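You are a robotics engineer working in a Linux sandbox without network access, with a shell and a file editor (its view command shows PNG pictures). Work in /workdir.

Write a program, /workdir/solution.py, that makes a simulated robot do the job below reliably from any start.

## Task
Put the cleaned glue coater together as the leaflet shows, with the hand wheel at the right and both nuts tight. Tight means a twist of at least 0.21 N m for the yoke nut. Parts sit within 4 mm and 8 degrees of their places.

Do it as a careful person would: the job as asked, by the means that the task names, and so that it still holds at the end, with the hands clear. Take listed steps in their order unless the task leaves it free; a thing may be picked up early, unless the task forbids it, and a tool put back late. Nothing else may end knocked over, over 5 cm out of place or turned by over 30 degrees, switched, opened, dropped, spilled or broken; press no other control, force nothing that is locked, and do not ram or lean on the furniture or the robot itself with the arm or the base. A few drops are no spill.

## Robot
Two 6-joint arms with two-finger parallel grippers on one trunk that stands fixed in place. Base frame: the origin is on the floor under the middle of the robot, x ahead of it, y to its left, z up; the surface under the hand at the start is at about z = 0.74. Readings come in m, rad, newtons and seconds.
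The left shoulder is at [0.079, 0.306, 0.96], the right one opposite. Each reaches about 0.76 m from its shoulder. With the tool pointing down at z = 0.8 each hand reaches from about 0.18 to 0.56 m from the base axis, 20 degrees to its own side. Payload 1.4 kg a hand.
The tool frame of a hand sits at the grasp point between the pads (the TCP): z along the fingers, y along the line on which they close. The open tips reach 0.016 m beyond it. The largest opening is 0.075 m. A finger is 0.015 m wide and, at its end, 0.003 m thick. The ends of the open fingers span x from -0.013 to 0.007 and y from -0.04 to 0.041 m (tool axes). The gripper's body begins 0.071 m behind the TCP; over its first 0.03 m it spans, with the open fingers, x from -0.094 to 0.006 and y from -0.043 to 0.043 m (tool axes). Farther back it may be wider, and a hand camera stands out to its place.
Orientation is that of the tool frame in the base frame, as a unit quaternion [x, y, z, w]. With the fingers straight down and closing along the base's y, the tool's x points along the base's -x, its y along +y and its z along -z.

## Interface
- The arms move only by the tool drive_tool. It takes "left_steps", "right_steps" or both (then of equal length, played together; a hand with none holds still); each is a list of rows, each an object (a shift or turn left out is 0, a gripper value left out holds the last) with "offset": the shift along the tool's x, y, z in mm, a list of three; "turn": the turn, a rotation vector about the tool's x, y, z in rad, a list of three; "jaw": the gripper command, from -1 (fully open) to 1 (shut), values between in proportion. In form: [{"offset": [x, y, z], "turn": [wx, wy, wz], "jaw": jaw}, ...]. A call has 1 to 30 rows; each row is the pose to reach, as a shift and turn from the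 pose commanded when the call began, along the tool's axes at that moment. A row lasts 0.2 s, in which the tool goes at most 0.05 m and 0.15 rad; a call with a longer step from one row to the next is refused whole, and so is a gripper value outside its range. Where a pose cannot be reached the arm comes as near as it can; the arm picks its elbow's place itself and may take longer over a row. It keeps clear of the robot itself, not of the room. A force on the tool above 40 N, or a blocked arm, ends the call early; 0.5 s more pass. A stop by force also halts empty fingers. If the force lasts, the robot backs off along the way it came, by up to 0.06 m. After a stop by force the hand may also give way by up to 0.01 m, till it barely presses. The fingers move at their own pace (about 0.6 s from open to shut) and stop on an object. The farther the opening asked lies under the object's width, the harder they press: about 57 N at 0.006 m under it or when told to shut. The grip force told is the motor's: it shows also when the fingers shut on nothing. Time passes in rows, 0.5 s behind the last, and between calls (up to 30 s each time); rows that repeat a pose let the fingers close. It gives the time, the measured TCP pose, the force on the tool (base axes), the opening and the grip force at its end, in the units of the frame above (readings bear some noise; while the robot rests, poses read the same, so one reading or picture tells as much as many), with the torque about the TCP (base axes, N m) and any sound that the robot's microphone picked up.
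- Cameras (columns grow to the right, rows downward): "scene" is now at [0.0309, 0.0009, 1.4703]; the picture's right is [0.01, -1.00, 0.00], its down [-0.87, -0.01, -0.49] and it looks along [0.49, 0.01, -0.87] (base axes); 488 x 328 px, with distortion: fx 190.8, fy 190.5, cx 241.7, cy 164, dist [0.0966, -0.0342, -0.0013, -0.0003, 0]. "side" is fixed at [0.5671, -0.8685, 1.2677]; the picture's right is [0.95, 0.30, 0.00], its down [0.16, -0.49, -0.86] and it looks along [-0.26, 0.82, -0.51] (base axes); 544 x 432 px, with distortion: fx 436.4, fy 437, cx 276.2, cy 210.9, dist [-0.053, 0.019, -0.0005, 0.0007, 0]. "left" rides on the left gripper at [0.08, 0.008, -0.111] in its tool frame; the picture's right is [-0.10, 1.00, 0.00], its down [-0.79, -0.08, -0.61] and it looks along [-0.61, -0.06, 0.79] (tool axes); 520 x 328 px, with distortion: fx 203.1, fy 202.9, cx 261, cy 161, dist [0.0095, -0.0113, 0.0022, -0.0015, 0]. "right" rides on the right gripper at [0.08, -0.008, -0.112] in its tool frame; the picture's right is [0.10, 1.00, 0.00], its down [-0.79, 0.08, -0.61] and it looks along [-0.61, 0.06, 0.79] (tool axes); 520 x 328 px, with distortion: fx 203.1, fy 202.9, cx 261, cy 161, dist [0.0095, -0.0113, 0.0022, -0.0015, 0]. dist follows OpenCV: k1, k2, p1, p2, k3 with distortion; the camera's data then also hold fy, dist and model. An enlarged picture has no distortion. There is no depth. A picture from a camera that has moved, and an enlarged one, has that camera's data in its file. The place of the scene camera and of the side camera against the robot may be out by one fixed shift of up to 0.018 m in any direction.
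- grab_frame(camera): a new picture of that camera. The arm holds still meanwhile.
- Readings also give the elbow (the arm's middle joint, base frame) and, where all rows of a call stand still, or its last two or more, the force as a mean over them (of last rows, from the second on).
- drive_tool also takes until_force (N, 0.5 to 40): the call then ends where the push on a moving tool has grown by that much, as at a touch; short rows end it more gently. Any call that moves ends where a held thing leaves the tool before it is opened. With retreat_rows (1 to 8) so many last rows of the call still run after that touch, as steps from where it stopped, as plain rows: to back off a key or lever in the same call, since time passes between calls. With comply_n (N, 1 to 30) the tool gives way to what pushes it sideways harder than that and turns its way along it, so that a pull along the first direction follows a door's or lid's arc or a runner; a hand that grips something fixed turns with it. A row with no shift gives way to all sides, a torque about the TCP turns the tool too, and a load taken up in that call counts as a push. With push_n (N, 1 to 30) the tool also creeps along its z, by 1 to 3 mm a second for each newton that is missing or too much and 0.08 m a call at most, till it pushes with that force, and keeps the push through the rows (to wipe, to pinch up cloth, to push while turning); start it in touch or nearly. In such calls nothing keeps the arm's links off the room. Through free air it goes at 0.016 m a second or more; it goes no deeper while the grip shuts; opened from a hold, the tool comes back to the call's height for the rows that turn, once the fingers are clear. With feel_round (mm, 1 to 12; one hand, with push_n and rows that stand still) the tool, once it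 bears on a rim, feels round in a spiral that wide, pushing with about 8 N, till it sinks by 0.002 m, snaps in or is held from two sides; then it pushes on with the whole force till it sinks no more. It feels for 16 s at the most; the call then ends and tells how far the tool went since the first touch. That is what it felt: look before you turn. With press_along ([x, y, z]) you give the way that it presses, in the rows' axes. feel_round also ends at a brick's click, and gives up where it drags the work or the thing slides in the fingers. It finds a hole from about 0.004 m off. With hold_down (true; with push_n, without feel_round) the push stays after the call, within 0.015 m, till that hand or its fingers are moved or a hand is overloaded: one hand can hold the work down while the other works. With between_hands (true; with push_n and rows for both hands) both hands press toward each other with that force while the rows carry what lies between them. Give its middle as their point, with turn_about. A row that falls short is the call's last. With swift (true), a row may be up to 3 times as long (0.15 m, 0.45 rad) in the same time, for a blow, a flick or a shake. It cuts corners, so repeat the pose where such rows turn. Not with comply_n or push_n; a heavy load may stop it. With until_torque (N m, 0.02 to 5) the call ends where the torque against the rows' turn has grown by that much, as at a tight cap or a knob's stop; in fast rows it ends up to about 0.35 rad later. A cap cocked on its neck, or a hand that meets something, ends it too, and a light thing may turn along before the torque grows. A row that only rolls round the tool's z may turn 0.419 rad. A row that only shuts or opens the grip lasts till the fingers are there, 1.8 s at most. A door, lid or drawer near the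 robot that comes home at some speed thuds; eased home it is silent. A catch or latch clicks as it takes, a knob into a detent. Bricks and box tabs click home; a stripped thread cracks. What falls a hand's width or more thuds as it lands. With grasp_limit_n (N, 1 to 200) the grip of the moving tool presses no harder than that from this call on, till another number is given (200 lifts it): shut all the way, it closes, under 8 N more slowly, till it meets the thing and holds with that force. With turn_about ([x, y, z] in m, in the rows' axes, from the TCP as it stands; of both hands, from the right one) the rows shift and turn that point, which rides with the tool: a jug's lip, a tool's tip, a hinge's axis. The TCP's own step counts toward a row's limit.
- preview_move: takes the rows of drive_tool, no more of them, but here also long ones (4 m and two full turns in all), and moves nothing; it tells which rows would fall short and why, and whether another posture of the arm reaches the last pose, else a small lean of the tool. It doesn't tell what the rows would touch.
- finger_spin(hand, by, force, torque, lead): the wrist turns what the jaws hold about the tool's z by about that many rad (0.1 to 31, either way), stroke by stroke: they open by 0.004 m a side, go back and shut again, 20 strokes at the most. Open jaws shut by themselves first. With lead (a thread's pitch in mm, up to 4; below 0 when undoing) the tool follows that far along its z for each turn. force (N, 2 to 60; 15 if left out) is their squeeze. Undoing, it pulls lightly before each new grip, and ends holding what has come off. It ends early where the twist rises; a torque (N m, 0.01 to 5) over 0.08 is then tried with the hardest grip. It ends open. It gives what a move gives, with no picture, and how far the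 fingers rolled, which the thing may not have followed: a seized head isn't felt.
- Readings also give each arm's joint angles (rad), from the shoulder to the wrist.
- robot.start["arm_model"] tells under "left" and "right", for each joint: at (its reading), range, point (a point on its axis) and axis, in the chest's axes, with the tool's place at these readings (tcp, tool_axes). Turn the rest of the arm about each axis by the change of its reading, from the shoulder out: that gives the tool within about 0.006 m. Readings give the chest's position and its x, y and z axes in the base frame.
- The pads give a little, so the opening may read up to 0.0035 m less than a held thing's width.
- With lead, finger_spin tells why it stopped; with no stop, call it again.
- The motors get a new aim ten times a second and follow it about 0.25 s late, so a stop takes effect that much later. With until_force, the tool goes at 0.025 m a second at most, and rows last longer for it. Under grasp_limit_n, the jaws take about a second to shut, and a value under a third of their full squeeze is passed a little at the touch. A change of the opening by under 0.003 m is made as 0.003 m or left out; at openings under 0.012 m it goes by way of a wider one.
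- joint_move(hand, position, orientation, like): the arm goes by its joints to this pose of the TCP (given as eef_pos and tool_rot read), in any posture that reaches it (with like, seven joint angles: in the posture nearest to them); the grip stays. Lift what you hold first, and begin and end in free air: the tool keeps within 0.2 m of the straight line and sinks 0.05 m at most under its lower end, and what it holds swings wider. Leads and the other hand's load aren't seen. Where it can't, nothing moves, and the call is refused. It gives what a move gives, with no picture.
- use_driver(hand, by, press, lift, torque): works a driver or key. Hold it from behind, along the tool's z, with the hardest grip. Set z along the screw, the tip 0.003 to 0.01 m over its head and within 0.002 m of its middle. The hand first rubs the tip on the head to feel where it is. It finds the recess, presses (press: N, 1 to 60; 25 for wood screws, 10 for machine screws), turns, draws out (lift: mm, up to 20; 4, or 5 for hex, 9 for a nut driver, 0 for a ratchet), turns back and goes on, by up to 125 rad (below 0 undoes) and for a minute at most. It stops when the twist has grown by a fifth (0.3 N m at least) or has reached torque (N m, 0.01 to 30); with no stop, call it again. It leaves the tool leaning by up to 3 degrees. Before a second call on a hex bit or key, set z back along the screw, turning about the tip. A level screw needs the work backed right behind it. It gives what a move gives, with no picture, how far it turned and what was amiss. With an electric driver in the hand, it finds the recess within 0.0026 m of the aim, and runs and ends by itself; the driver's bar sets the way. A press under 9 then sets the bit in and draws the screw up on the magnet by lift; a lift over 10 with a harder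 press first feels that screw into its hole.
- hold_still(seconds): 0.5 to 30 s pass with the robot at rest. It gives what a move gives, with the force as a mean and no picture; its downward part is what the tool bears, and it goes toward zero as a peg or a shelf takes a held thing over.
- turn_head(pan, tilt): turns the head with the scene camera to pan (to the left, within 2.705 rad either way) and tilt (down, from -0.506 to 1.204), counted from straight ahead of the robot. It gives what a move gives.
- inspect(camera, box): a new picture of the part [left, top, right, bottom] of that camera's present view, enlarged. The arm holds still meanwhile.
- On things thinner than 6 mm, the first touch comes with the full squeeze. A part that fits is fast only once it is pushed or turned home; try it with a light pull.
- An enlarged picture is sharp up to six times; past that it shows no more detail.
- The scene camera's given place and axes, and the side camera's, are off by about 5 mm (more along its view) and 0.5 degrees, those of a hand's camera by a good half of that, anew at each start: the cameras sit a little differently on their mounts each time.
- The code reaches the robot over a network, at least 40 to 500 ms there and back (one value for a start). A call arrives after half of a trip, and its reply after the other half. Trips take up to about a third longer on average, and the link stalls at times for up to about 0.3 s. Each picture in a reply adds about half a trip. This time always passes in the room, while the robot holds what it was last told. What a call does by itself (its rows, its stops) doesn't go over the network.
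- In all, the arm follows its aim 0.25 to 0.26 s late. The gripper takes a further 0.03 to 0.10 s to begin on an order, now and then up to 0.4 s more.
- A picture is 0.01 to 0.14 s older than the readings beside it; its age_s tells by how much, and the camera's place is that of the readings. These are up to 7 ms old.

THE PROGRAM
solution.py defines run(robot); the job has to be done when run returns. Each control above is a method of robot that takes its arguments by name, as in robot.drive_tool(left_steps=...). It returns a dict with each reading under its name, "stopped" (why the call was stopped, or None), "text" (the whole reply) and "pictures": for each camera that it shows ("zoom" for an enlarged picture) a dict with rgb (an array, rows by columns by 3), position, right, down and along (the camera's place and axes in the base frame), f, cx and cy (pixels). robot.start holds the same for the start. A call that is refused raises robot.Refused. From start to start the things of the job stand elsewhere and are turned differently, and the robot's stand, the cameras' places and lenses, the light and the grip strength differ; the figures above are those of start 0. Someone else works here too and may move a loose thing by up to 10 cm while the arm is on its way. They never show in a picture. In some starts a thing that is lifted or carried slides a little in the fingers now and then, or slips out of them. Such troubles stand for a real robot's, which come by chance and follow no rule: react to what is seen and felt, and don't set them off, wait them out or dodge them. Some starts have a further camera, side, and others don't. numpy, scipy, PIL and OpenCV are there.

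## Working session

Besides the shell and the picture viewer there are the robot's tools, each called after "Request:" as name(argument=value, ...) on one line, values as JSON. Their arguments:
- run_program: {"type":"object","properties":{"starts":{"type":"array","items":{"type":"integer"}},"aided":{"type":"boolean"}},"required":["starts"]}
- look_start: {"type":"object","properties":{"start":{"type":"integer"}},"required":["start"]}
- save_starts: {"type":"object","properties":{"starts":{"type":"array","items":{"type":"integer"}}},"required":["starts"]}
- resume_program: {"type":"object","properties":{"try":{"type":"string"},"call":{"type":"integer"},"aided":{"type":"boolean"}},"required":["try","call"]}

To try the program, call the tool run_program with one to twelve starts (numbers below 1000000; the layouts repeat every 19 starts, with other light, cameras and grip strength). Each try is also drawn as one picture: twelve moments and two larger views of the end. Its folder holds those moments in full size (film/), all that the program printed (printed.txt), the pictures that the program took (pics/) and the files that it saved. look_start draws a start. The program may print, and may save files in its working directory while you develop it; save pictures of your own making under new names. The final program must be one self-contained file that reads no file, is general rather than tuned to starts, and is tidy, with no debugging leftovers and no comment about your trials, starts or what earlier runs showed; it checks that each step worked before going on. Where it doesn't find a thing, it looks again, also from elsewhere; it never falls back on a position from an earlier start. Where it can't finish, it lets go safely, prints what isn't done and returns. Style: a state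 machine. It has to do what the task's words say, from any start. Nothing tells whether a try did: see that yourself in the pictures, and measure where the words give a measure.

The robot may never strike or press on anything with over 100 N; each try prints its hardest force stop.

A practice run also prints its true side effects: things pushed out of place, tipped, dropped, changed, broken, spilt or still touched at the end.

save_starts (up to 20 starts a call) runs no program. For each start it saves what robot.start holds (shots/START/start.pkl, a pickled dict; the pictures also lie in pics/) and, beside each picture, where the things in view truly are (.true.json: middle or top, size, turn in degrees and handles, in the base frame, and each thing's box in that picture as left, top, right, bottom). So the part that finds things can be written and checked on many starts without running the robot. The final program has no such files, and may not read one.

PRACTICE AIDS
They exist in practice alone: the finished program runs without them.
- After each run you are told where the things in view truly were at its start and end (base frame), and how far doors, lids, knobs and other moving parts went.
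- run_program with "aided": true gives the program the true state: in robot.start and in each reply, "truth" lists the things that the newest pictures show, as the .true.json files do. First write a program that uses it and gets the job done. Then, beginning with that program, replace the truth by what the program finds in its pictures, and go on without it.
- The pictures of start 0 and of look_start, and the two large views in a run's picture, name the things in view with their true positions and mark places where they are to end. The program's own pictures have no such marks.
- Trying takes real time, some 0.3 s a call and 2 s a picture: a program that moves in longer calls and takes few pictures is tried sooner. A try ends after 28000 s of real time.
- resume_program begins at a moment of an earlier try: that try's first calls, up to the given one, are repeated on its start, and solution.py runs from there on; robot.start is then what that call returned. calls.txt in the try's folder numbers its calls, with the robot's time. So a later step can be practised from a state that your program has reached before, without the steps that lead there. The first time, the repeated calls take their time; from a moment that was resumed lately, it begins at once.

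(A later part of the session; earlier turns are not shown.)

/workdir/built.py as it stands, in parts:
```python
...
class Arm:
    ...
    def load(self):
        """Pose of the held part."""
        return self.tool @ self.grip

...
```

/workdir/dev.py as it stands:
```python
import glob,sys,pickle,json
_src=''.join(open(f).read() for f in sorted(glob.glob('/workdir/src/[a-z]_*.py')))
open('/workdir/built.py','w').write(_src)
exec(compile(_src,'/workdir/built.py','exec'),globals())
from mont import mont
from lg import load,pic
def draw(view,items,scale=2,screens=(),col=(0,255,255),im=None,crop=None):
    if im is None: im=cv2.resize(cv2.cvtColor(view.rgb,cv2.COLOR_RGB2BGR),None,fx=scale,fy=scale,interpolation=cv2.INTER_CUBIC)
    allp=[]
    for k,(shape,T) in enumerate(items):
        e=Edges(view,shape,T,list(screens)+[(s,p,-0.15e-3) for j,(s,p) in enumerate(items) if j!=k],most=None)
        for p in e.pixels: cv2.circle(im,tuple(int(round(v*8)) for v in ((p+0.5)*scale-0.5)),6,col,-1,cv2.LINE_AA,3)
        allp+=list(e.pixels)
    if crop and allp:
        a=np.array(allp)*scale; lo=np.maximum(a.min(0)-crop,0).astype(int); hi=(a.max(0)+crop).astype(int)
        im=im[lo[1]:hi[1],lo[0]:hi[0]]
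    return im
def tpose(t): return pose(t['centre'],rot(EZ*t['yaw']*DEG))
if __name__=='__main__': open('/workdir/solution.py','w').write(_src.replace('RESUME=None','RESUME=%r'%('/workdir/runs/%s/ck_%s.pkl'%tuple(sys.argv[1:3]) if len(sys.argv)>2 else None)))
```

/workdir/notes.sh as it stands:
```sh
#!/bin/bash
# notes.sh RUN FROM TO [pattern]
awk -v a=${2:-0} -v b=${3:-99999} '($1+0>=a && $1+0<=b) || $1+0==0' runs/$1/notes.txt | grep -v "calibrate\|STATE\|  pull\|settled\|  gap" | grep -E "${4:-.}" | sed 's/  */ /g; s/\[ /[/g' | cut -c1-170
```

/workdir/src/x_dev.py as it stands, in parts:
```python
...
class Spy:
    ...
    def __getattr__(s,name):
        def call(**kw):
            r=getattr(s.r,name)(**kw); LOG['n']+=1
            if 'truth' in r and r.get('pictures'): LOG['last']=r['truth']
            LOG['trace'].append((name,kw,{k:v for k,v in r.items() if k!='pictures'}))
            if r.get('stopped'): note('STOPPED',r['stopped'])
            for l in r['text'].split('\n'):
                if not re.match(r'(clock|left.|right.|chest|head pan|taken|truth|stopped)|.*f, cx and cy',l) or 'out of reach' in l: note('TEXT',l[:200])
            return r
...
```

```bash
cd /workdir; ./notes.sh 025_start1 0 200 | head -40; echo; grep -c . runs/025_start*/notes.txt; for s in 11 18 4 21 27; do echo == $s; grep -E "TROUBLE|PLAN|NOT SEATED|STOPPED|TEXT|RAKE|STROKES" runs/025_start$s/notes.txt | grep -v "STATE" | cut -c1-130 | uniq -f1 | head -50; done
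```

```text
18 spot frame 0.78 [0.508 0.102 0.749] -89.9
18 mat 0.75 [0.445 -0.198 0.738] -2.05
18 mat 0.71 [0.461 0.404 0.738] -0.07
18 candidate rubber roller 0.74 0.62 0.68 0.43 [0.511 0.411 0.777]
18 candidate rubber roller 0.44 0.6 0.11 0.41 [0.431 0.411 0.777]
18 candidate rubber roller 0.29 0.31 0.11 0.15 [0.24 -0.252 0.768]
18 candidate rubber roller 0.26 0.24 0.03 0.0 [0.486 -0.018 0.768]
18 candidate yoke 1.17 0.88 0.81 0.24 [0.585 0.403 0.761]
18 candidate steel roller 0.4 0.31 0.41 0.24 [0.302 0.54 0.776]
18 candidate steel roller 0.87 0.69 0.65 0.3 [0.431 0.414 0.776]
18 candidate trough 0.93 0.62 0.62 0.01 [0.313 0.558 0.76 ]
18 candidate feed table 0.49 0.47 0.54 0.48 [0.42 0.413 0.773]
18 candidate feed table 1.1 0.71 0.84 0.04 [0.324 0.331 0.773]
18 found yoke 1.17 [0.585 0.403 0.761]
18 found feed table 1.1 [0.324 0.331 0.773]
18 found trough 0.93 [0.313 0.558 0.76 ]
18 found steel roller 0.87 [0.431 0.414 0.776]
18 candidate rubber roller 0.82 0.65 0.69 0.36 [0.512 0.413 0.776]
18 candidate rubber roller 0.17 0.25 0.06 0.21 [0.285 -0.278 0.777]
18 candidate rubber roller 0.18 0.29 0.11 0.33 [0.431 0.411 0.777]
18 candidate rubber roller 0.28 0.29 0.12 0.15 [0.239 -0.274 0.768]
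18 found rubber roller 0.82 [0.512 0.413 0.776]
18 candidate sleeve 1.13 0.86 0.64 0.1 [0.493 -0.348 0.759]
18 candidate sleeve 1.13 0.86 0.65 0.11 [0.473 -0.288 0.759]
18 candidate middle bearing 0.65 0.52 0.5 0.24 [0.334 -0.287 0.77 ]
18 candidate middle bearing 0.61 0.52 0.39 0.19 [0.392 -0.325 0.77 ]
18 candidate middle bearing 0.49 0.35 0.28 0.0 [0.315 -0.207 0.77 ]
18 candidate middle bearing 0.46 0.33 0.26 0.0 [0.428 -0.224 0.765]
18 candidate middle bearing 0.49 0.4 0.18 0.0 [0.413 -0.081 0.77 ]
18 candidate upper bearing 0.92 0.67 0.63 0.13 [0.321 -0.212 0.761]
18 candidate upper bearing 0.84 0.63 0.54 0.12 [0.431 -0.227 0.761]
18 candidate upper bearing 0.36 0.37 0.2 0.22 [0.345 -0.297 0.761]
18 candidate upper bearing 0.41 0.42 0.17 0.18 [0.4 -0.33 0.764]
18 candidate upper bearing 0.07 0.11 0.06 0.14 [0.612 0.031 0.75 ]
18 candidate nut 0.43 0.5 0.5 0.65 [0.321 -0.335 0.763]
18 candidate nut 0.47 0.36 0.48 0.25 [0.423 -0.077 0.76 ]
18 candidate nut 1.09 0.76 0.71 0.05 [0.785 -0.189 0.748]
18 candidate nut 0.76 0.72 0.29 0.21 [0.58 -0.254 0.757]
18 candidate nut 0.25 0.27 0.38 0.42 [0.361 -0.306 0.76 ]
18 candidate lower bearing 0.96 0.69 0.69 0.14 [0.322 -0.337 0.757]

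runs/025_start1/notes.txt:241
runs/025_start11/notes.txt:773
runs/025_start18/notes.txt:1353
runs/025_start21/notes.txt:502
runs/025_start27/notes.txt:744
runs/025_start4/notes.txt:606
== 11
98 PLAN trough 1 left 55.6 -2.3 14.33 4.83
131 PLAN lower bearing 1 right 20.0 -2.96 8.94 10.1
168 PLAN lower bearing 2 right 20.0 -4.94 0.5 0.0
183 PLAN lower bearing 1 left 20.0 -2.92 35.0 34.91
223 PLAN steel roller 1 left 40.0 -3.2 14.12 14.16
264 PLAN middle bearing 1 right 20.0 -2.35 9.04 10.1
306 PLAN middle bearing 1 right 20.0 -3.87 40.4 40.1
344 PLAN rubber roller 1 left 40.0 -1.64 11.43 20.54
386 PLAN upper bearing 1 right 20.0 -3.59 10.15 10.1
398 TROUBLE something is in the right arm's way
423 PLAN upper bearing 1 left 20.0 -3.98 20.0 19.91
464 PLAN upper bearing 2 right 20.0 -5.57 21.63 15.0
481 PLAN upper bearing 1 left 20.0 -3.94 15.0 14.91
529 PLAN sleeve 1 left 16.0 -3.13 1.39 0.19
722 TROUBLE the sleeve does not go in
748 PLAN sleeve 1 left 16.0 -3.23 5.0 5.1
810 PLAN sleeve 1 right 16.0 -4.94 35.53 35.1
987 PLAN yoke 1 left 28.4 -2.41 8.56 7.91
1023 PLAN nut 1 right 29.4 -1.65 35.04 35.0
1059 STROKES 1 21 0.19
1167 PLAN nut 1 right 29.4 -4.14 45.34 45.17
1209 STROKES 1 21 10.18
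1311 STROKES 1 21 0.19
1322 PLAN feed table 1 left 44.0 -3.99 17.7 18.97
== 18
110 PLAN trough 1 left 55.6 -2.3 5.08 5.03
155 PLAN lower bearing 1 right 20.0 -2.82 20.83 15.34
190 PLAN lower bearing 2 right 20.0 -7.15 51.43 40.0
204 PLAN lower bearing 1 right 20.0 -3.89 35.0 55.34
207 PLAN lower bearing 1 right 20.0 -4.14 38.29 60.34
244 TROUBLE the lower bearing does not show in its seat
263 PLAN lower bearing 1 right 20.0 -7.43 30.34 30.34
390 TROUBLE the lower bearing does not show in its seat
409 PLAN lower bearing 1 right 20.0 -7.43 30.34 30.34
425 STOPPED stopped in row 3 (right hand): the force on the tool passed its limit at 40 N (the readings are from after the stop); 
425 TEXT stops so far: 1, the hardest at 40 N
425 TROUBLE the right arm was stopped: stopped in row 3 (right hand): the force on the tool passed its limit at 40 N (the readings
426 TEXT stops so far: 1, the hardest at 40 N
453 PLAN lower bearing 2 right 20.0 -7.04 39.88 50.0
454 TEXT stops so far: 1, the hardest at 40 N
466 PLAN lower bearing 1 right 20.0 -4.02 30.0 60.34
467 TEXT stops so far: 1, the hardest at 40 N
540 PLAN steel roller 1 left 40.0 -3.29 14.17 9.99
541 TEXT stops so far: 1, the hardest at 40 N
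575 PLAN middle bearing 1 right 20.0 -2.33 15.45 15.34
576 TEXT stops so far: 1, the hardest at 40 N
612 PLAN middle bearing 1 right 20.0 -2.73 34.57 35.34
613 TEXT stops so far: 1, the hardest at 40 N
647 PLAN rubber roller 1 left 40.0 -1.63 11.36 11.47
648 TEXT stops so far: 1, the hardest at 40 N
686 PLAN upper bearing 1 right 20.0 -3.57 10.19 10.34
687 TEXT stops so far: 1, the hardest at 40 N
727 PLAN upper bearing 1 right 20.0 -4.29 19.42 20.34
728 TEXT stops so far: 1, the hardest at 40 N
736 TROUBLE the right arm finds no free way
737 TEXT stops so far: 1, the hardest at 40 N
761 PLAN upper bearing 1 right 20.0 -3.93 35.0 35.34
762 TEXT stops so far: 1, the hardest at 40 N
837 PLAN sleeve 1 right 16.0 -3.27 9.44 10.34
838 TEXT stops so far: 1, the hardest at 40 N
871 PLAN sleeve 1 right 16.0 -3.81 30.28 30.34
872 TEXT stops so far: 1, the hardest at 40 N
1052 TROUBLE the sleeve does not go in
1053 TEXT stops so far: 1, the hardest at 40 N
1078 PLAN sleeve 1 left 16.0 -3.77 25.0 25.34
1079 TEXT stops so far: 1, the hardest at 40 N
1112 PLAN yoke 1 left 28.4 -3.03 8.18 8.34
1113 TEXT stops so far: 1, the hardest at 40 N
1115 PLAN yoke 1 left 28.4 -3.03 22.99 22.05
1116 TEXT stops so far: 1, the hardest at 40 N
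1278 TROUBLE the yoke does not go in
1279 TEXT stops so far: 1, the hardest at 40 N
1281 TROUBLE there is no place to set the yoke down
1282 TEXT stops so far: 1, the hardest at 40 N
1284 TROUBLE there is no place to set the yoke down
== 4
88 PLAN trough 1 left 55.6 -2.31 6.6 0.14
121 PLAN lower bearing 1 left 20.0 -3.58 15.41 15.03
161 PLAN lower bearing 1 right 20.0 -3.7 20.05 20.03
209 PLAN steel roller 1 left 40.0 -2.91 14.81 18.06
244 PLAN middle bearing 1 right 20.0 -2.4 19.49 20.03
278 PLAN middle bearing 1 right 20.0 -4.03 34.8 35.03
314 PLAN rubber roller 1 left 40.0 -1.63 11.35 11.26
350 PLAN upper bearing 1 right 20.0 -3.94 14.96 15.03
396 PLAN upper bearing 2 right 20.0 -5.03 14.83 15.0
408 PLAN upper bearing 1 left 20.0 -3.4 0.0 0.14
441 PLAN sleeve 1 right 16.0 -3.46 19.72 20.03
507 PLAN sleeve 1 right 16.0 -4.06 24.75 25.03
540 PLAN yoke 1 left 28.4 -2.36 8.81 8.03
576 PLAN nut 1 right 29.4 -2.5 25.16 24.94
692 STROKES 1 21 0.14
787 PLAN nut 1 right 29.4 -4.18 27.02 74.9
879 STROKES 1 21 10.02
982 STROKES 1 21 0.14
993 PLAN feed table 1 left 44.0 -4.66 17.32 16.76
== 21
91 PLAN trough 1 left 55.6 -2.3 5.42 4.94
127 PLAN lower bearing 1 right 20.0 -3.15 9.91 10.23
165 PLAN lower bearing 3 right 16.0 -9.97 5.29 5.0
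167 TROUBLE something is in the right arm's way
182 PLAN lower bearing 3 right 16.0 -10.66 5.29 5.0
197 PLAN lower bearing 2 left 32.0 -7.63 50.0 40.0
202 TROUBLE the lower bearing is not where it was
218 PLAN lower bearing 3 right 16.0 -9.9 4.8 5.0
233 PLAN lower bearing 2 left 32.0 -7.63 50.0 40.0
251 PLAN lower bearing 1 left 20.0 -2.73 0.0 0.24
283 PLAN steel roller 1 left 40.0 -3.0 20.12 22.23
339 PLAN middle bearing 1 right 20.0 -2.15 15.32 15.23
376 PLAN middle bearing 2 right 20.0 -4.85 5.5 5.0
391 PLAN middle bearing 1 right 20.0 -3.18 45.0 45.23
437 PLAN rubber roller 1 left 40.0 -1.63 11.16 11.41
491 PLAN upper bearing 1 right 20.0 -3.52 9.89 10.23
532 PLAN upper bearing 1 right 20.0 -5.14 35.62 35.23
566 PLAN sleeve 1 right 16.0 -3.27 9.57 10.23
605 PLAN sleeve 1 right 16.0 -4.83 35.33 35.23
615 TROUBLE something is in the right arm's way
618 TROUBLE there is no place to set the sleeve down
669 TEXT heard: thud
== 27
91 PLAN trough 1 left 55.6 -3.07 9.38 10.24
128 PLAN lower bearing 1 right 20.0 -3.54 14.44 15.26
194 PLAN lower bearing 1 right 20.0 -4.63 27.07 25.25
228 PLAN steel roller 1 left 40.0 -2.81 19.62 22.37
280 PLAN middle bearing 1 right 20.0 -3.16 30.05 30.25
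325 PLAN middle bearing 2 right 32.0 -6.21 50.27 40.0
328 PLAN middle bearing 2 right 32.0 -6.59 50.04 40.0
340 PLAN middle bearing 1 left 20.0 -2.29 20.0 19.75
378 PLAN rubber roller 1 left 40.0 -2.25 27.83 22.37
424 PLAN upper bearing 1 right 20.0 -3.75 14.95 15.26
464 PLAN upper bearing 1 right 20.0 -4.44 30.07 30.25
467 PLAN upper bearing 2 right 20.0 -5.75 13.99 40.0
470 PLAN upper bearing 1 right 20.0 -4.74 25.48 25.25
506 PLAN sleeve 1 right 16.0 -3.45 8.17 10.26
541 PLAN sleeve 1 right 16.0 -4.13 25.05 25.25
576 PLAN yoke 1 left 26.3 -4.87 30.36 29.75
640 PLAN nut 1 right 29.4 -3.27 35.31 35.21
808 STROKES 0 21 9.93
896 PLAN nut 1 right 29.4 -4.81 50.11 50.29
977 STROKES 0 13 30.19
982 TROUBLE something is in the right arm's way
1000 STROKES 0 12 30.22
1019 TROUBLE something is in the right arm's way
1037 STROKES 0 12 30.22
1056 TROUBLE something is in the right arm's way
1075 STROKES 0 12 30.22
1094 TROUBLE something is in the right arm's way
1112 STROKES 0 12 30.22
1131 TROUBLE something is in the right arm's way
1150 STROKES 0 12 30.22
1169 TROUBLE something is in the right arm's way
1188 STROKES 0 12 30.22
1207 TROUBLE something is in the right arm's way
1226 STROKES 0 12 30.22
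1237 TROUBLE something is in the right arm's way
1256 STROKES 0 12 30.22
1267 TROUBLE something is in the right arm's way
1286 STROKES 0 12 30.22
1297 TROUBLE something is in the right arm's way
1316 STROKES 0 12 30.22
1330 STOPPED stopped in row 1 (right hand): the arm was blocked (hand on something outside); the commanded pose is now the measure
1330 TEXT stops so far: 1
1330 TROUBLE the right arm was stopped: stopped in row 1 (right hand): the arm was blocked (hand on something outside); the comman
1331 STOPPED stopped (right hand): the arm was blocked (hand on something outside); the commanded pose is now the measured one
1331 TEXT stops so far: 2
1333 TROUBLE something is in the right arm's way
1334 TEXT stops so far: 2
1336 TROUBLE something is in the right arm's way
1351 STROKES 0 21 10.0
1352 TEXT stops so far: 2
```

View /workdir/runs/025_start4/film.png

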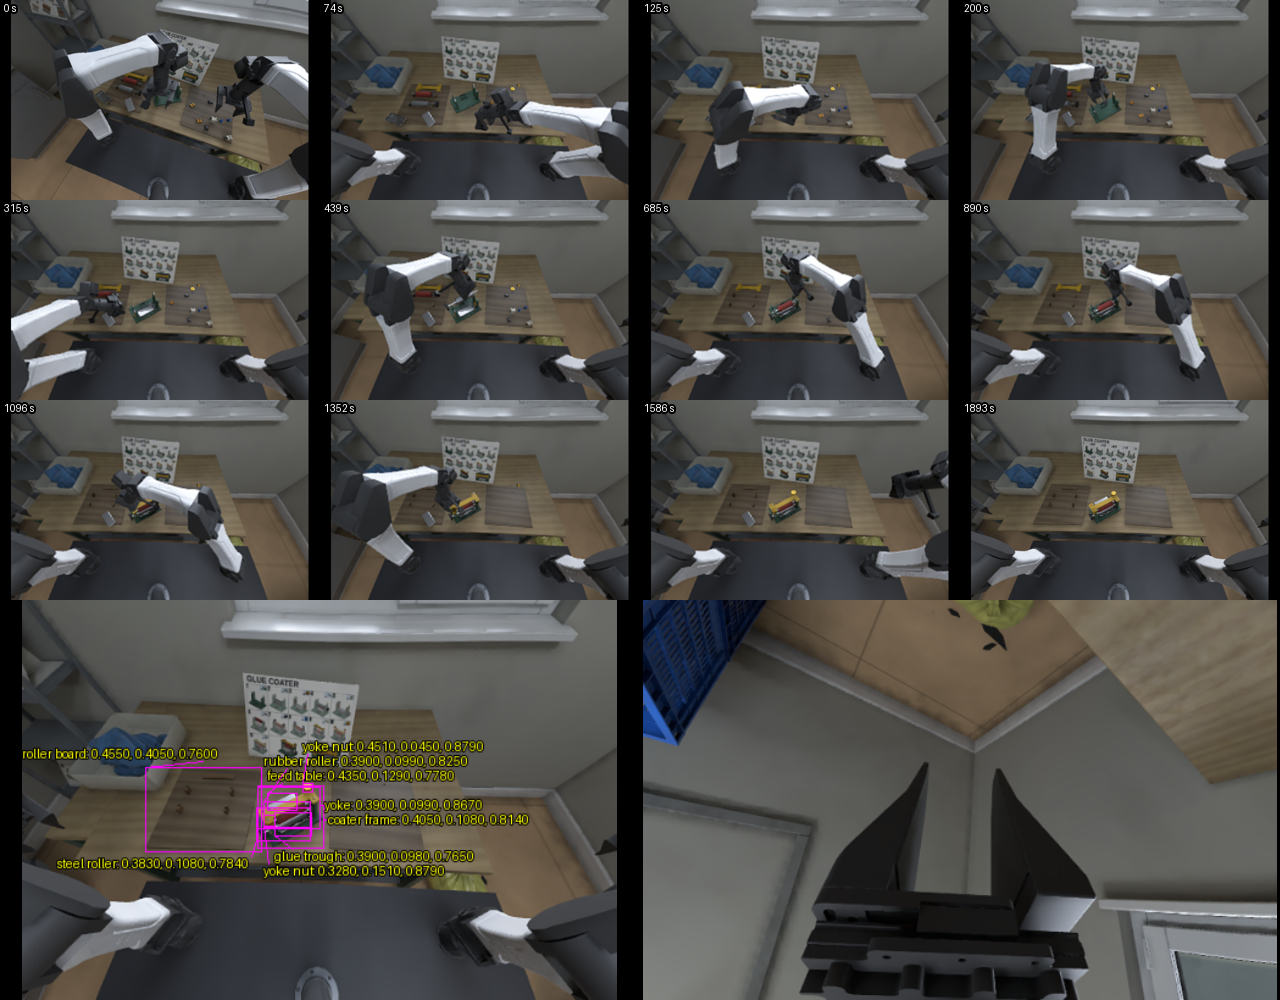

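```bash
cd /workdir; sed -i "s/if not re.match(r'(clock|/if not re.match(r'(stops so far|clock|/" src/x_dev.py; sed -i 's/calibrate\\|/calibrate\\|stops so far\\|/' notes.sh; ./notes.sh 025_start1 0 130 | grep -v candidate | tail -42; cat view.py
```

```text
18 spot frame 0.78 [0.508 0.102 0.749] -89.9
18 mat 0.75 [0.445 -0.198 0.738] -2.05
18 mat 0.71 [0.461 0.404 0.738] -0.07
18 found yoke 1.17 [0.585 0.403 0.761]
18 found feed table 1.1 [0.324 0.331 0.773]
18 found trough 0.93 [0.313 0.558 0.76 ]
18 found steel roller 0.87 [0.431 0.414 0.776]
18 found rubber roller 0.82 [0.512 0.413 0.776]
18 found sleeve 1.13 [0.473 -0.288 0.759]
18 found sleeve 1.13 [0.493 -0.348 0.759]
18 found nut 1.09 [0.785 -0.189 0.748]
18 found lower bearing 0.96 [0.322 -0.337 0.757]
18 found upper bearing 0.92 [0.321 -0.212 0.761]
18 found upper bearing 0.84 [0.431 -0.227 0.761]
18 found lower bearing 0.77 [0.428 -0.084 0.757]
18 found nut 0.76 [0.58 -0.254 0.757]
18 found middle bearing 0.65 [0.546 0.199 0.773]
18 found middle bearing 0.65 [0.334 -0.287 0.77 ]
64 follow frame 0.78 [0.2 -0. -0.1 -0. 0. 0. ]
67 frame 0.63 [0.9 1.4 1. -0.2 -0.2 -0. ]
67 take middle bearing 0.04 [-0.1 -0.3 -0. -0.7 -0.3 -0.4]
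67 TROUBLE the middle bearing is not where it was
82 follow frame 0.78 [-0.1 -0. 0. 0. 0. 0. ]
85 frame 0.65 [0.5 1.2 0.1 -0.4 0. 0.2]
85 take middle bearing 0.04 [-0.1 0.2 0. 0.5 0.2 0. ]
85 TROUBLE the middle bearing is not where it was
100 follow frame 0.78 [-0.1 -0. 0.1 0. 0. -0. ]
103 frame 0.64 [0.6 1.5 0.8 -0.2 -0.2 -0. ]
103 take middle bearing 0.04 [-0. 0.1 -0. -0.4 -0.1 -0.3]
103 TROUBLE the middle bearing is not where it was
118 follow frame 0.78 [-0. -0. 0. 0. 0. 0.]
121 frame 0.64 [0.6 1. 0.8 -0.2 -0.2 -0.1]
121 take middle bearing 0.04 [-0.1 0.6 -0. -0.5 -0.2 0.2]
121 TROUBLE the middle bearing is not where it was
from dev import *
def loadrun(name): return pickle.load(open(glob.glob(f'/workdir/runs/{name}/trace.pkl')[0],'rb'))
SH={**{n:k.shape for n,k in KINDS.items()},'f1':FINGER_SCREENS[1],'f-1':FINGER_SCREENS[-1],'palm':PALM_SCREEN}
def getview(D,key):
    n,jpg,f,c,T,*sc=D['jpg'][key]; return View(dict(rgb=cv2.imdecode(jpg,1),f=f,cx=c[0],cy=c[1]),T,[(SH[a],p,w) for a,p,w in (sc[0] if sc else [])])
def shown(D,n,scale=1.0,plain=False):
    out={}; best={}
    for F in D['fits']:
        if F[0]==n:
            for key in F[1]:
                k=(key,F[2][0][0])
                if k not in best or F[6]>best[k][6]: best[k]=F
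    for (key,name),F in best.items():
        v=getview(D,key)
        out[key]=draw(v,[] if plain else [(SH[nm],F[4]@p) for nm,p in F[2] if nm],scale,[(SH[a],p,w) for a,p,w in F[7] if a],im=out.get(key),col=(0,255,255) if key not in out else (255,0,255))
        cv2.putText(out[key],str(n),(3,14),0,0.5,(0,255,255),1)
    return list(out.values())
if __name__=='__main__':
    D=loadrun(sys.argv[1]); ims=[]
    for n in sys.argv[4:]: ims+=shown(D,abs(int(n)),float(sys.argv[3]),int(n)<0)
    mont(ims,'v/a.png',int(sys.argv[2]),1.0)
```

```bash
cd /workdir; cat src/h_survey.py
```

```text
# ---------------------------------------------------------------- the head camera

WORK_AREA = Shape([box(200, 800, -620, 700, 740, 760)], spacing=500)


def panorama(robot, camera, points, zoom):
    """One picture of these points, put together from enlarged ones."""
    pixels = camera.project(points)[0]
    low, high = (np.clip(p, 0, camera.size) for p in (pixels.min(0) - 4, pixels.max(0) + 4))
    tile = np.round(camera.size / zoom)
    counts = np.ceil((high - low) / (tile - 3)).astype(int)
    start = np.clip((low + high - counts * (tile - 3)) / 2, 0, None)
    views = []
    for k in itertools.product(*map(range, counts)):
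        corner = np.minimum(start + np.array(k) * (tile - 3), camera.size - tile)
        reply = robot.inspect(camera="scene", box=[int(v) for v in np.r_[corner, corner + tile]])
        views.append(View(reply["pictures"]["zoom"]))
    f = camera.f * zoom
    low = np.min([-v.centre / v.f * f for v in views], 0)
    high = np.max([(v.size - v.centre) / v.f * f for v in views], 0)
    size = tuple((high - low).astype(int))
    total, weight = np.zeros((*size[::-1], 3), np.float32), np.zeros(size[::-1], np.float32)
    for view in views:
        warp = np.c_[np.eye(2) * f / view.f, -low - view.centre * f / view.f]
        inner = np.pad(np.ones(view.size[::-1] - 4, np.float32), 2)
        share = cv2.warpAffine(cv2.distanceTransform(inner.astype(np.uint8), cv2.DIST_C, 3), warp, size)
        total += cv2.warpAffine(view.rgb, warp, size, borderMode=cv2.BORDER_REPLICATE) * share[..., None]
        weight += share
    rgb = (total / np.maximum(weight, 1e-6)[..., None]).astype(np.uint8)
    rgb = cv2.inpaint(rgb, (weight == 0).astype(np.uint8), 1, cv2.INPAINT_TELEA)
    return View({"rgb": rgb, "f": f, "cx": -low[0], "cy": -low[1]}, views[0].T)


def from_above(view):
    """The level of the mats in a view, as a far camera straight above would see it."""
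    level, size = TABLE_Z + MAT_HEIGHT, np.array([720, 400])
    top = View({"rgb": np.zeros((*size[::-1], 3), np.uint8), "f": 5000, "cx": size[0] / 2, "cy": size[1] / 2},
               pose((0.52, 0.03, level + 10), np.c_[-EY, -EX, -EZ]))
    grid = np.stack(np.meshgrid(*map(np.arange, size)), -1)
    pixels = view.project(top.on_level(grid, level))[0].astype(np.float32)
    top.rgb = cv2.remap(cv2.GaussianBlur(view.rgb, (0, 0), 0.8), pixels, None, cv2.INTER_LINEAR,
                        borderMode=cv2.BORDER_REPLICATE)
    return top


def silhouette(view, shape, T):
    """Which pixels of a view a placed shape covers."""
    mask = np.zeros(view.size[::-1], np.uint8)
    for piece in shape.pieces:
        pixels, depth = view.project(apply(T, piece))
        if depth.min() > 0.01:
            cv2.fillConvexPoly(mask, cv2.convexHull(np.round(pixels).astype(np.int32)), 1)
    return mask


def disc(radius):
    return cv2.getStructuringElement(cv2.MORPH_ELLIPSE, (2 * int(radius) + 1,) * 2)


def greenish(colours):
    return (colours[..., 1] < -0.3) & (colours[..., 2] > 0.9 * colours[..., 1])


def level(T, z=TABLE_Z):
    """The upright pose at a height that is nearest to a pose."""
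    return pose(np.r_[T[:2, 3], z], rot(EZ * yaw_of(T)))


def spot_frame(view, bodies):
    """The best fit of the frame, with the parts in it, to one of the largest green things in the work area."""
    area = silhouette(view, WORK_AREA, ALONE) > 0
    colours = view.tones() - np.median(view.tones()[area], 0)
    count, _, stats, middles = cv2.connectedComponentsWithStats(
        cv2.morphologyEx((area & greenish(colours)).astype(np.uint8), cv2.MORPH_OPEN, disc(2)))
    known = prior(0.015, (0.01, 0.01, 0.1))
    for blob in np.argsort(-stats[1:, cv2.CC_STAT_AREA])[:3] + 1:
        middle = pose(view.on_level(middles[blob], TABLE_Z + 0.025) - 0.025 * EZ)
        guesses = [middle @ spin @ pose(0.018 * EY) for spin in turns(EZ, 60)]
        matches = slid(view, FRAME.shape, guesses, 0.06, (), 3 * MM)[0]
        found = max((fit([view], bodies, T, known, 9 * MM) for T, _ in matches[:6]), key=lambda f: f.score)
        note("spot frame", found.share, found.T[:3, 3], yaw_of(found.T) / DEG)
        if found.share > 0.48:
            return found.T
    return None


def spot_mats(view, frame):
    """The poses of the mats on either side of the frame."""
    top, mats = from_above(view), []
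    for side in SIDES:
        guesses = [pose((0.48, 0.05 + 0.3 * side, TABLE_Z), rot(EZ * a * DEG)) for a in np.arange(-24, 24.1, 1.5)]
        T = max((top.outlines(2).best(top, MAT, T, 0.2, most=220) for T in guesses), key=lambda s: s[0])[1]
        found = fit([view], [(MAT, ALONE)], level(T), prior((0.01, 0.01, 0.002), (0.004, 0.004, 0.03)), 10 * MM,
                    [(FRAME.shape, frame, 0)])
        note("mat", found.share, found.T[:3, 3], yaw_of(found.T) / DEG)
        if found.share > 0.15:
            mats.append(level(found.T))
    return mats


class Scan:
    """A view of the bench, its colours against those of the mats, and where it shows more than wood."""

    SURE = 0.85

    def __init__(self, view, bench):
        self.view, self.bench = view, bench
        self.scale = view.f / norm(view.eye - view.on_level(view.centre, TABLE_Z))
        blank = np.zeros(view.size[::-1], np.uint8)
        free = sum((silhouette(view, shape, T) for shape, T, _ in view.screens), blank) == 0
        on_mat = np.minimum(sum((silhouette(view, MAT, T) for T in bench.mats), blank), 1)
        regions = [free & (self.grown(mask, 6 * MM) > 0) for mask in (on_mat, 1 - on_mat)]
        beside = regions[1] & (self.grown(on_mat, 20 * MM) > 0)
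        tones = view.tones()
        woods = usual = [np.median(tones[m if m.sum() > 500 else free], 0) for m in (regions[0], beside)]
        for _ in range(4):
            apart = [np.where(region, self.contrast(tones - wood), 9) for region, wood in zip(regions, woods)]
            weights = [(a < 1.5).astype(np.float32) for a in apart]
            woods = [(self.spread(tones * w[..., None]) + 0.03 * wood) / (self.spread(w)[..., None] + 0.03)
                     for w, wood in zip(weights, usual)]
        self.colours, on_frame = tones - usual[0], silhouette(view, FRAME.shape, bench.frame.T)
        self.odd = np.clip(1.25 * (np.minimum(*apart) - 1), 0, 1) * free
        self.odd *= 1 - self.grown(on_frame, 3 * MM) * self.grown(greenish(self.colours).astype(np.uint8), 2 * MM)
        self.unknown = (free & (silhouette(view, WORK_AREA, ALONE) > 0)).astype(np.uint8)
        slopes = sum(cv2.Sobel(tones, cv2.CV_32F, *way) ** 2 for way in ((1, 0), (0, 1))).sum(2)
        self.crisp = slopes / (slopes + 0.3)
        self.covered, self.tried = 1 - free.astype(np.uint8), []
        for thing in bench.things[1:]:
            self.explain(thing)
        self.on_frame = self.grown(on_frame, 2.5 * MM)
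        bulk = (self.odd > 0.3) * (1 - (on_mat | self.on_frame | self.covered))
        bulk = cv2.morphologyEx(bulk, cv2.MORPH_CLOSE, disc(4))
        core = 1 - self.grown(1 - bulk, 42 * MM)
        self.bulk = self.grown(core, 42 * MM) | self.grown(core, 60 * MM) * bulk
        self.unknown *= 1 - self.grown(self.bulk, 3 * MM)

    @staticmethod
    def contrast(d):
        return np.hypot(np.hypot(d[..., 1] / 0.065, d[..., 2] / 0.085), np.maximum(d[..., 0] / 0.3, -d[..., 0] / 0.6))

    def grown(self, mask, by):
        """A mask, widened by about so many m."""
        return (cv2.distanceTransform(1 - mask, cv2.DIST_L2, 5) <= by * self.scale).astype(np.uint8)

    def spread(self, picture, by=35 * MM):
        """A picture, blurred over about so many m."""
        small = cv2.resize(picture, None, fx=0.25, fy=0.25, interpolation=cv2.INTER_AREA)
        return cv2.resize(cv2.GaussianBlur(small, (0, 0), by * self.scale / 4), picture.shape[1::-1])

    def explain(self, thing):
        cover = silhouette(self.view, thing.kind.shape, thing.T)
        self.covered |= cover
        self.unknown *= 1 - self.grown(cover, 2.5 * MM)

    def table_edge(self):
        """The line (normal and offset) along which the wood ends toward the robot."""
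        y, best = np.arange(-0.35, 0.45, 0.01), []
        near = np.mean([T[0, 3] for T in self.bench.mats or [self.bench.frame.T]]) + MAT.low[0]
        for angle, x in itertools.product(np.arange(-25, 25.1, 1) * DEG, near + np.arange(-0.13, 0.02, 0.004)):
            line = np.c_[x - y * np.tan(angle), y, np.full(len(y), TABLE_Z)]
            pixels = self.view.project(line + np.array([-24, -16, -8, 4, 12, 20])[:, None, None] * MM * EX)[0]
            cols, rows = np.moveaxis(np.clip(pixels, 0, self.view.size - 1).astype(int), -1, 0)
            odd = self.odd[rows, cols].mean(1)
            best.append((odd[:3].sum() - odd[3:].sum(), np.cos(angle), np.sin(angle), -(x + 0.014) * np.cos(angle)))
        return np.array(max(best)[1:])

    def walls(self):
        """Points on upright walls that rise from the foot of every large thing that is no part."""
        rows, cols = np.nonzero(self.bulk[:-1, ::4] > (self.bulk | self.covered | self.on_frame)[1:, ::4])
        feet = self.view.on_level(np.c_[4 * cols, rows], TABLE_Z)
        feet = feet[(self.bench.inside(feet) > 0.2) & (feet[:, 0] < 0.9) & (np.abs(feet[:, 1]) < 0.9)]
        return (feet + np.arange(0, 0.3, 0.008)[:, None, None] * EZ).reshape(-1, 3)

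    def candidates(self, kind, count):
        """The things of a kind that show best where nothing known stands, with their merit."""
        view, bench = self.view, self.bench
        colour, spread = np.reshape(kind.colour, (2, 3)).astype(np.float32)
        like = (0.2 + 0.8 * self.odd) / (1 + (((self.colours - colour) / spread) ** 2).sum(2) / 8) ** 2
        like *= 1 - 0.5 * self.on_frame
        size = np.sort(kind.shape.high - kind.shape.low)[1]
        heat = self.spread(like * self.unknown, 0.3 * size) * self.spread(self.crisp * self.unknown, 0.4 * size) ** 0.7
        screens, found = [(t.kind.shape, t.T, 0.8 * MM) for t in bench.things], []
        while len(found) < count + 3 and sum(merit > self.SURE for merit, _ in found) < count and heat.max() > 0.01:
            row, col = np.unravel_index(heat.argmax(), heat.shape)
            cv2.circle(heat, (int(col), int(row)), int(0.6 * size * self.scale) + 1, 0, -1)
            place = view.on_level((col, row), TABLE_Z + MAT_HEIGHT + 0.5 * size)
            if bench.inside(place) < 0 or any(k is kind and norm(p - place) < 0.5 * size for k, p in self.tried):
                continue
            self.tried.append((kind, place))
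            best = identify(view, bench, kind, place, max(0.8 * kind.shape.radius, 0.014),
                            [s for s in screens if norm(s[1][:3, 3] - place) < 0.25])
            cover = silhouette(view, kind.shape, best.T)
            if cover.any() and all(norm(t.place - best.T[:3, 3]) > 0.6 * size for _, t in found):
                around = self.grown(cover, 0.15 * size + 2 * MM)
                spill = (self.odd * self.unknown)[around > self.grown(cover, 2 * MM)].mean()
                found.append((best.share + 0.5 * like[cover > 0].mean() - 0.5 * spill, Thing(kind, best.T)))
                note("  candidate", kind.name, found[-1][0], best.share, like[cover > 0].mean(), spill, best.T[:3, 3])
                heat *= 1 - around
        return found

    def add_missing(self):
        """Puts on the bench every part that is missing from it and shows in this view."""
        bench = self.bench
        for kinds in (LARGE_PARTS, SMALL_PARTS):
            found = []
            for least in (self.SURE, 0.72, 0.55):
                found += [f for kind in kinds if bench.lacks(kind) for f in self.candidates(kind, bench.lacks(kind))]
                for merit, thing in sorted(found, key=lambda f: -f[0]):
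                    if merit > least and bench.lacks(thing.kind):
                        if self.covered[silhouette(self.view, thing.kind.shape, thing.T) > 0].mean() < 0.45:
                            bench.things.append(thing)
                            self.explain(thing)
                            note("found", thing.kind.name, merit, thing.place)


class Head:
    """The camera on the head; fix is the motion that makes up for the error of its stated place."""

    GAZES = ((0.03, 1.0), (0.25, 1.15), (-0.2, 0.85))

    def __init__(self, robot):
        self.robot, self.camera, self.fix = robot, None, np.eye(4)

    def look(self, points):
        view = panorama(self.robot, self.camera, points, 5)
        view.carry(self.fix)
        return view

    def survey(self):
        """All that the head sees of the bench."""
        for pan, tilt in self.GAZES:
            self.robot.turn_head(pan=pan, tilt=tilt)
            self.camera, self.fix = View(self.robot.grab_frame(camera="scene")["pictures"]["scene"]), np.eye(4)
            view = self.look(WORK_AREA.corners)
            T = spot_frame(view, [(FRAME.shape, ALONE)])
            if T is not None:
                self.fix = level(T) @ inv(T)
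                view.carry(self.fix)
                return map_bench(view, level(T))
        raise Trouble("the frame is not found")


def map_bench(view, frame):
    bench = Bench(Thing(FRAME, frame))
    bench.mats = spot_mats(view, frame)
    scan = Scan(view, bench)
    bench.front = scan.table_edge()
    scan.add_missing()
    bench.fixtures = np.vstack([scan.walls()] + [apply(T, PEGS) for T in bench.mats if T[1, 3] < frame[1, 3]]
                               + [apply(t.T, STANDS[t.kind]) for t in bench.things if t.kind in STANDS])
    return bench


def follow_frame(view, bench):
    """Takes over where the frame shows in a view of the head; tells whether it has moved."""
    T, bodies = bench.frame.T, bench.assembly()
    found = fit([view], bodies, T, prior((0.01, 0.01, 0.001), (0.004, 0.004, 0.05)), 15 * MM)
    note("follow frame", found.share, mm(step_between(T, found.T)))
    seen = found.T if found.share > 0.48 else spot_frame(view, bodies)
    if seen is None or norm((seen - T)[:2, 3]) < 6 * MM and angle_between(level(seen), T) < 2 * DEG:
        return False
    bench.move_frame(level(seen))
    return True


def review(view, bench):
    """Forgets the loose parts that do not show where they were, and looks for all that are missing."""
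    for thing in bench.loose():
        shape = thing.kind.shape
        screens = [(t.kind.shape, t.T, 0.8 * MM) for t in bench.things if t is not thing]
        found = fit([view], [(shape, ALONE)], thing.T, prior(2 * MM, 2 * DEG), 5 * MM, screens)
        if found.share < 0.42 and found.expected > 0.3 * Edges(view, shape, thing.T).weight.sum():
            note("forget", thing.kind.name, found.share, thing.place)
            bench.things.remove(thing)
    Scan(view, bench).add_missing()
```

```bash
cd /workdir; cat src/d_reach.py | sed -n 95,290p; OMP_NUM_THREADS=1 python3 - <<'E'
import pickle,cv2,numpy as np
rgb,f,c,T,_=pickle.load(open('runs/025_start1/pano.pkl','rb'))
print(rgb.shape)
cv2.imwrite('v/a.png',cv2.cvtColor(rgb,cv2.COLOR_RGB2BGR))
E
```

```text
    def balls(self, q):
        """Centres of balls of 45 mm radius that cover the forearm and wrist, for a stack of angles."""
        fore = q[:, 1] + q[:, 2] - np.pi / 2
        hand = fore + q[:, 3]
        elbow = np.c_[0.02 + UPPER_ARM * np.sin(q[:, 1]), UPPER_ARM * np.cos(q[:, 1])]
        along = FOREARM * np.c_[np.cos(fore - CRANK), -np.sin(fore - CRANK)]
        wrist = elbow + along + WRIST * np.c_[np.cos(hand), -np.sin(hand)]
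        flat = np.stack([elbow + k * along for k in (0, 0.25, 0.5, 0.75, 1)]
                        + [wrist, wrist + 0.06 * np.c_[np.sin(hand), np.cos(hand)]], 1)
        bearing = self.side * q[:, :1]
        local = np.stack([flat[..., 0] * np.cos(bearing), flat[..., 0] * np.sin(bearing), flat[..., 1]], -1)
        return self.shoulder + self.error[:3] + local

    def off_body(self, q):
        """How far the arm stays from the room that the robot keeps free round its body."""
        corners, balls = gripper_corners(self.read_tool(q), WIDEST), self.balls(q) - self.error[:3]
        room = []
        for points, radius in ((corners, 0.0), (balls, 0.04)):
            x, y, z = np.moveaxis(points, -1, 0)
            deck = np.hypot(np.maximum(x - 0.16, 0), np.maximum(z - 0.865, 0))
            room.append(np.minimum(deck, np.hypot(x + 0.043, y) - 0.03).min(1) - radius)
        return np.minimum(*room) - 0.018

    def sensitivity(self, q):
        """How the tool's true pose changes with each error, in units of its spread."""
        here = self.tool(q)
        return np.array([step_between(here, self.tool(q, self.error + step)) / 0.01
                         for step in np.diag(self.SPREAD) * 0.01]).T

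    def learn(self, q, T, spread):
        """Takes in that the tool was seen at T, with this covariance, at these readings."""
        spread = spread + np.diag(np.r_[[0.5 * MM] * 3, [0.1 * DEG] * 3] ** 2)
        self.sightings.append([q, T, np.linalg.inv(spread), self.sensitivity(q)])
        for _ in range(4):
            information, pull = np.eye(len(self.error)), -self.error / self.SPREAD
            for joints, seen, firmness, slopes in self.sightings:
                miss = step_between(self.tool(joints), seen)
                trust = firmness / (1 + miss @ firmness @ miss / 30)
                information += slopes.T @ trust @ slopes
                pull += slopes.T @ trust @ miss
            self.error = self.error + np.linalg.solve(information, pull) * self.SPREAD


# ---------------------------------------------------------------- the bench

TABLE_Z = 0.74
MAT_HEIGHT = 9 * MM
MAT = Shape([box(-167.5, 167.5, -155, 155, 0, 9)], spacing=6)
PEGS = Shape([lathe(((9, 3), (17, 3)), (109, 50 * s), 6) for s in SIDES]).skin(3 * MM)


class Thing:
    """A part on the bench, in a hand or in its seat."""

    def __init__(self, kind, T):
        self.kind, self.T = kind, T
        self.seat, self.inspected = None, False

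    @property
    def cloud(self):
        return apply(self.T, self.kind.cloud)

    @property
    def place(self):
        return self.T[:3, 3]


class Seat:
    """A part's place in the frame and the way down into it (heights above the seat, mm).

    The part starts down at clear, meets its guides at mouth, and is let go at one
    of drops.  It is first lowered straight, up to pecks times.  Then it meets the
    guides leaning (degrees about x and y) and off to one side (mm along x and y),
    so that an edge catches on them as a shove (N) slides it to the middle.  On its
    way down it is pushed outward (N), past the collar of a roller below it.  The
    fingers then open by spare.
    """

    def __init__(self, kind, at, clear, mouth, drops, pecks, lean, aside, shove=2.5, outward=0, spare=9):
        self.kind, self.at = kind, pose(np.array(at) * MM)
        self.clear, self.mouth, self.drops = clear * MM, mouth * MM, np.array(drops) * MM
        self.pecks, self.lean, self.aside, self.shove = pecks, np.array(lean) * DEG, np.array(aside) * MM, shove
        self.outward, self.spare = outward * np.sign(at[0]), spare * MM
        self.thing, self.tries = None, 0

    def off(self, T):
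        """How far a pose (frame's axes) is from this seat; under 1 the part sits in it."""
        home = self.home(T)
        middle = np.vstack([np.diag(self.kind.shape.low), np.diag(self.kind.shape.high)])
        lifted = (apply(T, middle) - apply(home, middle))[:, 2].max() - (8.5 * MM if self.kind is NUT else 0)
        return max(lifted / (2.4 * MM), norm((T - home)[:2, 3]) / (3.4 * MM), angle_between(T, home) / (7 * DEG))

    def home(self, T):
        """The part's pose in this seat that looks right and is turned most like T (frame's axes)."""
        at = self.kind.nearest(self.at, T)
        if self.kind.axis is not None:
            at[:3, :3] = swing(T[:3, :3] @ self.kind.axis, at[:3, :3] @ self.kind.axis) @ T[:3, :3]
        return at


def leaflet_steps():
    """The seats in the order of the leaflet; those of one step are in one list."""
    def pair(kind, z, *way, y=0, **more):
        return [Seat(kind, (POST_X * s, y * s, z), *way, **more) for s in SIDES]

    slot, groove = (1, (-4.5, 9), (3, -3)), (2, (0, 3), (-3, 0))
    return [[Seat(TROUGH, (0, 0, 25.2), 120, 4.2, (0,), 0, (-4, 2.5), (-3, -3), 2)],
            pair(LOWER, 36.1, 128, 95.9, (30, 50, 65, 78, 84), *slot),
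            [Seat(STEEL, (0, 0, 43.8), 124, 5, (0, 3), *groove, spare=2.4)],
            pair(MIDDLE, 65.1, 112, 79.9, (0, 20, 35, 50, 65), *slot, outward=2),
            [Seat(RUBBER, (0, 0, 85.8), 82, 5, (0, 3), *groove)],
            pair(UPPER, 98.4, 70, 38.1, (0, 12, 22, 28), *slot, outward=2),
            pair(SLEEVE, 111.5, 40, 8.5, (0, 2), 4, (0, 12), (2.5, 0), 1),
            [Seat(YOKE, (0, 0, 127.8), 42, 26, (0, 6), 4, (0, 0), (1.5, 1.5), 1)],
            pair(NUT, 140, 34, 17.8, (8.5,), 6, (-8, 8), (2, 2), 1, y=STUD_Y),
            [Seat(FEED, (0, SOCKET_Y, 39), 45, 13.8, (0, 4), 1, (-6, 4), (-3, -3))]]


class Bench:
    """What is known of the table and the things on it."""

    def __init__(self, frame):
        self.frame = frame
        self.things = [frame]
        self.mats = []
        self.fixtures = self.reserved = np.zeros((0, 3))
        self.front = np.array([1.0, 0.0, -0.2])
        self.handicaps = {}

    def loose(self, kind=None):
        return [t for t in self.things[1:] if not t.seat and kind in (None, t.kind)]

    def assembly(self):
        """The shapes of the frame and of the parts in their seats, with their poses in the frame."""
        return [(t.kind.shape, inv(self.frame.T) @ t.T) for t in self.things if t.seat or t is self.frame]

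    def lacks(self, kind):
        """How many parts of a kind are not accounted for."""
        return 1 + (kind in SMALL_PARTS) - sum(t.kind is kind for t in self.things)

    def inside(self, points):
        """How far points lie behind the table's front edge."""
        return points[..., :2] @ self.front[:2] + self.front[2]

    def ground(self, points, swell=0.0):
        """Height of the table or mat under points."""
        height = np.full(np.shape(points)[:-1], TABLE_Z)
        for T in self.mats:
            local = (points[..., :2] - T[:2, 3]) @ T[:2, :2]
            height[np.all(np.abs(local) < MAT.high[:2] + swell, axis=-1)] = TABLE_Z + MAT_HEIGHT
        return height

    def height_of(self, kind, T):
        """How far a part would have to sink to touch the ground, or its stands."""
        points = apply(T, kind.cloud[::max(1, len(kind.cloud) // 400)])
        local = apply(inv(self.frame.T), points)[:, :2]
        on_base = np.all((local > FRAME.shape.low[:2] + 4 * MM) & (local < FRAME.shape.high[:2] - 4 * MM), axis=1)
        ground = np.where(on_base, TABLE_Z + 14.5 * MM, self.ground(points, -1.5 * MM))
        return float((points[:, 2] - ground).min()) - kind.raised

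    def in_frame(self, T):
        x, y, _ = apply(inv(self.frame.T), T[:3, 3])
        return abs(x) < 0.1 and abs(y) < 0.045

    def move_frame(self, T):
        motion = T @ inv(self.frame.T)
        for thing in self.things:
            if thing.seat or thing is self.frame:
                thing.T = motion @ thing.T

    def cloud(self, without=()):
        return np.vstack([self.fixtures] + [t.cloud for t in self.things if t not in without])

    def clearance(self, linkage, tools, gaps, cloud):
        """How far gripper and arm stay from the cloud, and the gripper from the ground."""
        corners = gripper_corners(tools, gaps)
        above = (corners[..., 2] - self.ground(corners, 3 * MM)).min(1)
        low, high = corners.min((0, 1)) - Field.FAR, corners.max((0, 1)) + Field.FAR
        apart = gripper_clearance(tools, gaps, cloud[np.all((cloud > low) & (cloud < high), axis=1)])
        q = linkage.joints(tools)
        balls, apart = linkage.balls(q), np.minimum(apart, linkage.off_body(q))
        above = np.minimum(above, balls[..., 2].min(1) - TABLE_Z - 0.06)
        close = balls[..., 2] < cloud[:, 2].max(initial=0) + 0.07
        if close.any():
            room = np.full(close.shape, np.inf)
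            room[close] = cKDTree(cloud[::5], balanced_tree=False).query(balls[close], distance_upper_bound=0.08)[0]
            apart = np.minimum(apart, room.min(1) - 0.05)
        return apart, above
(939, 1837, 3)
```

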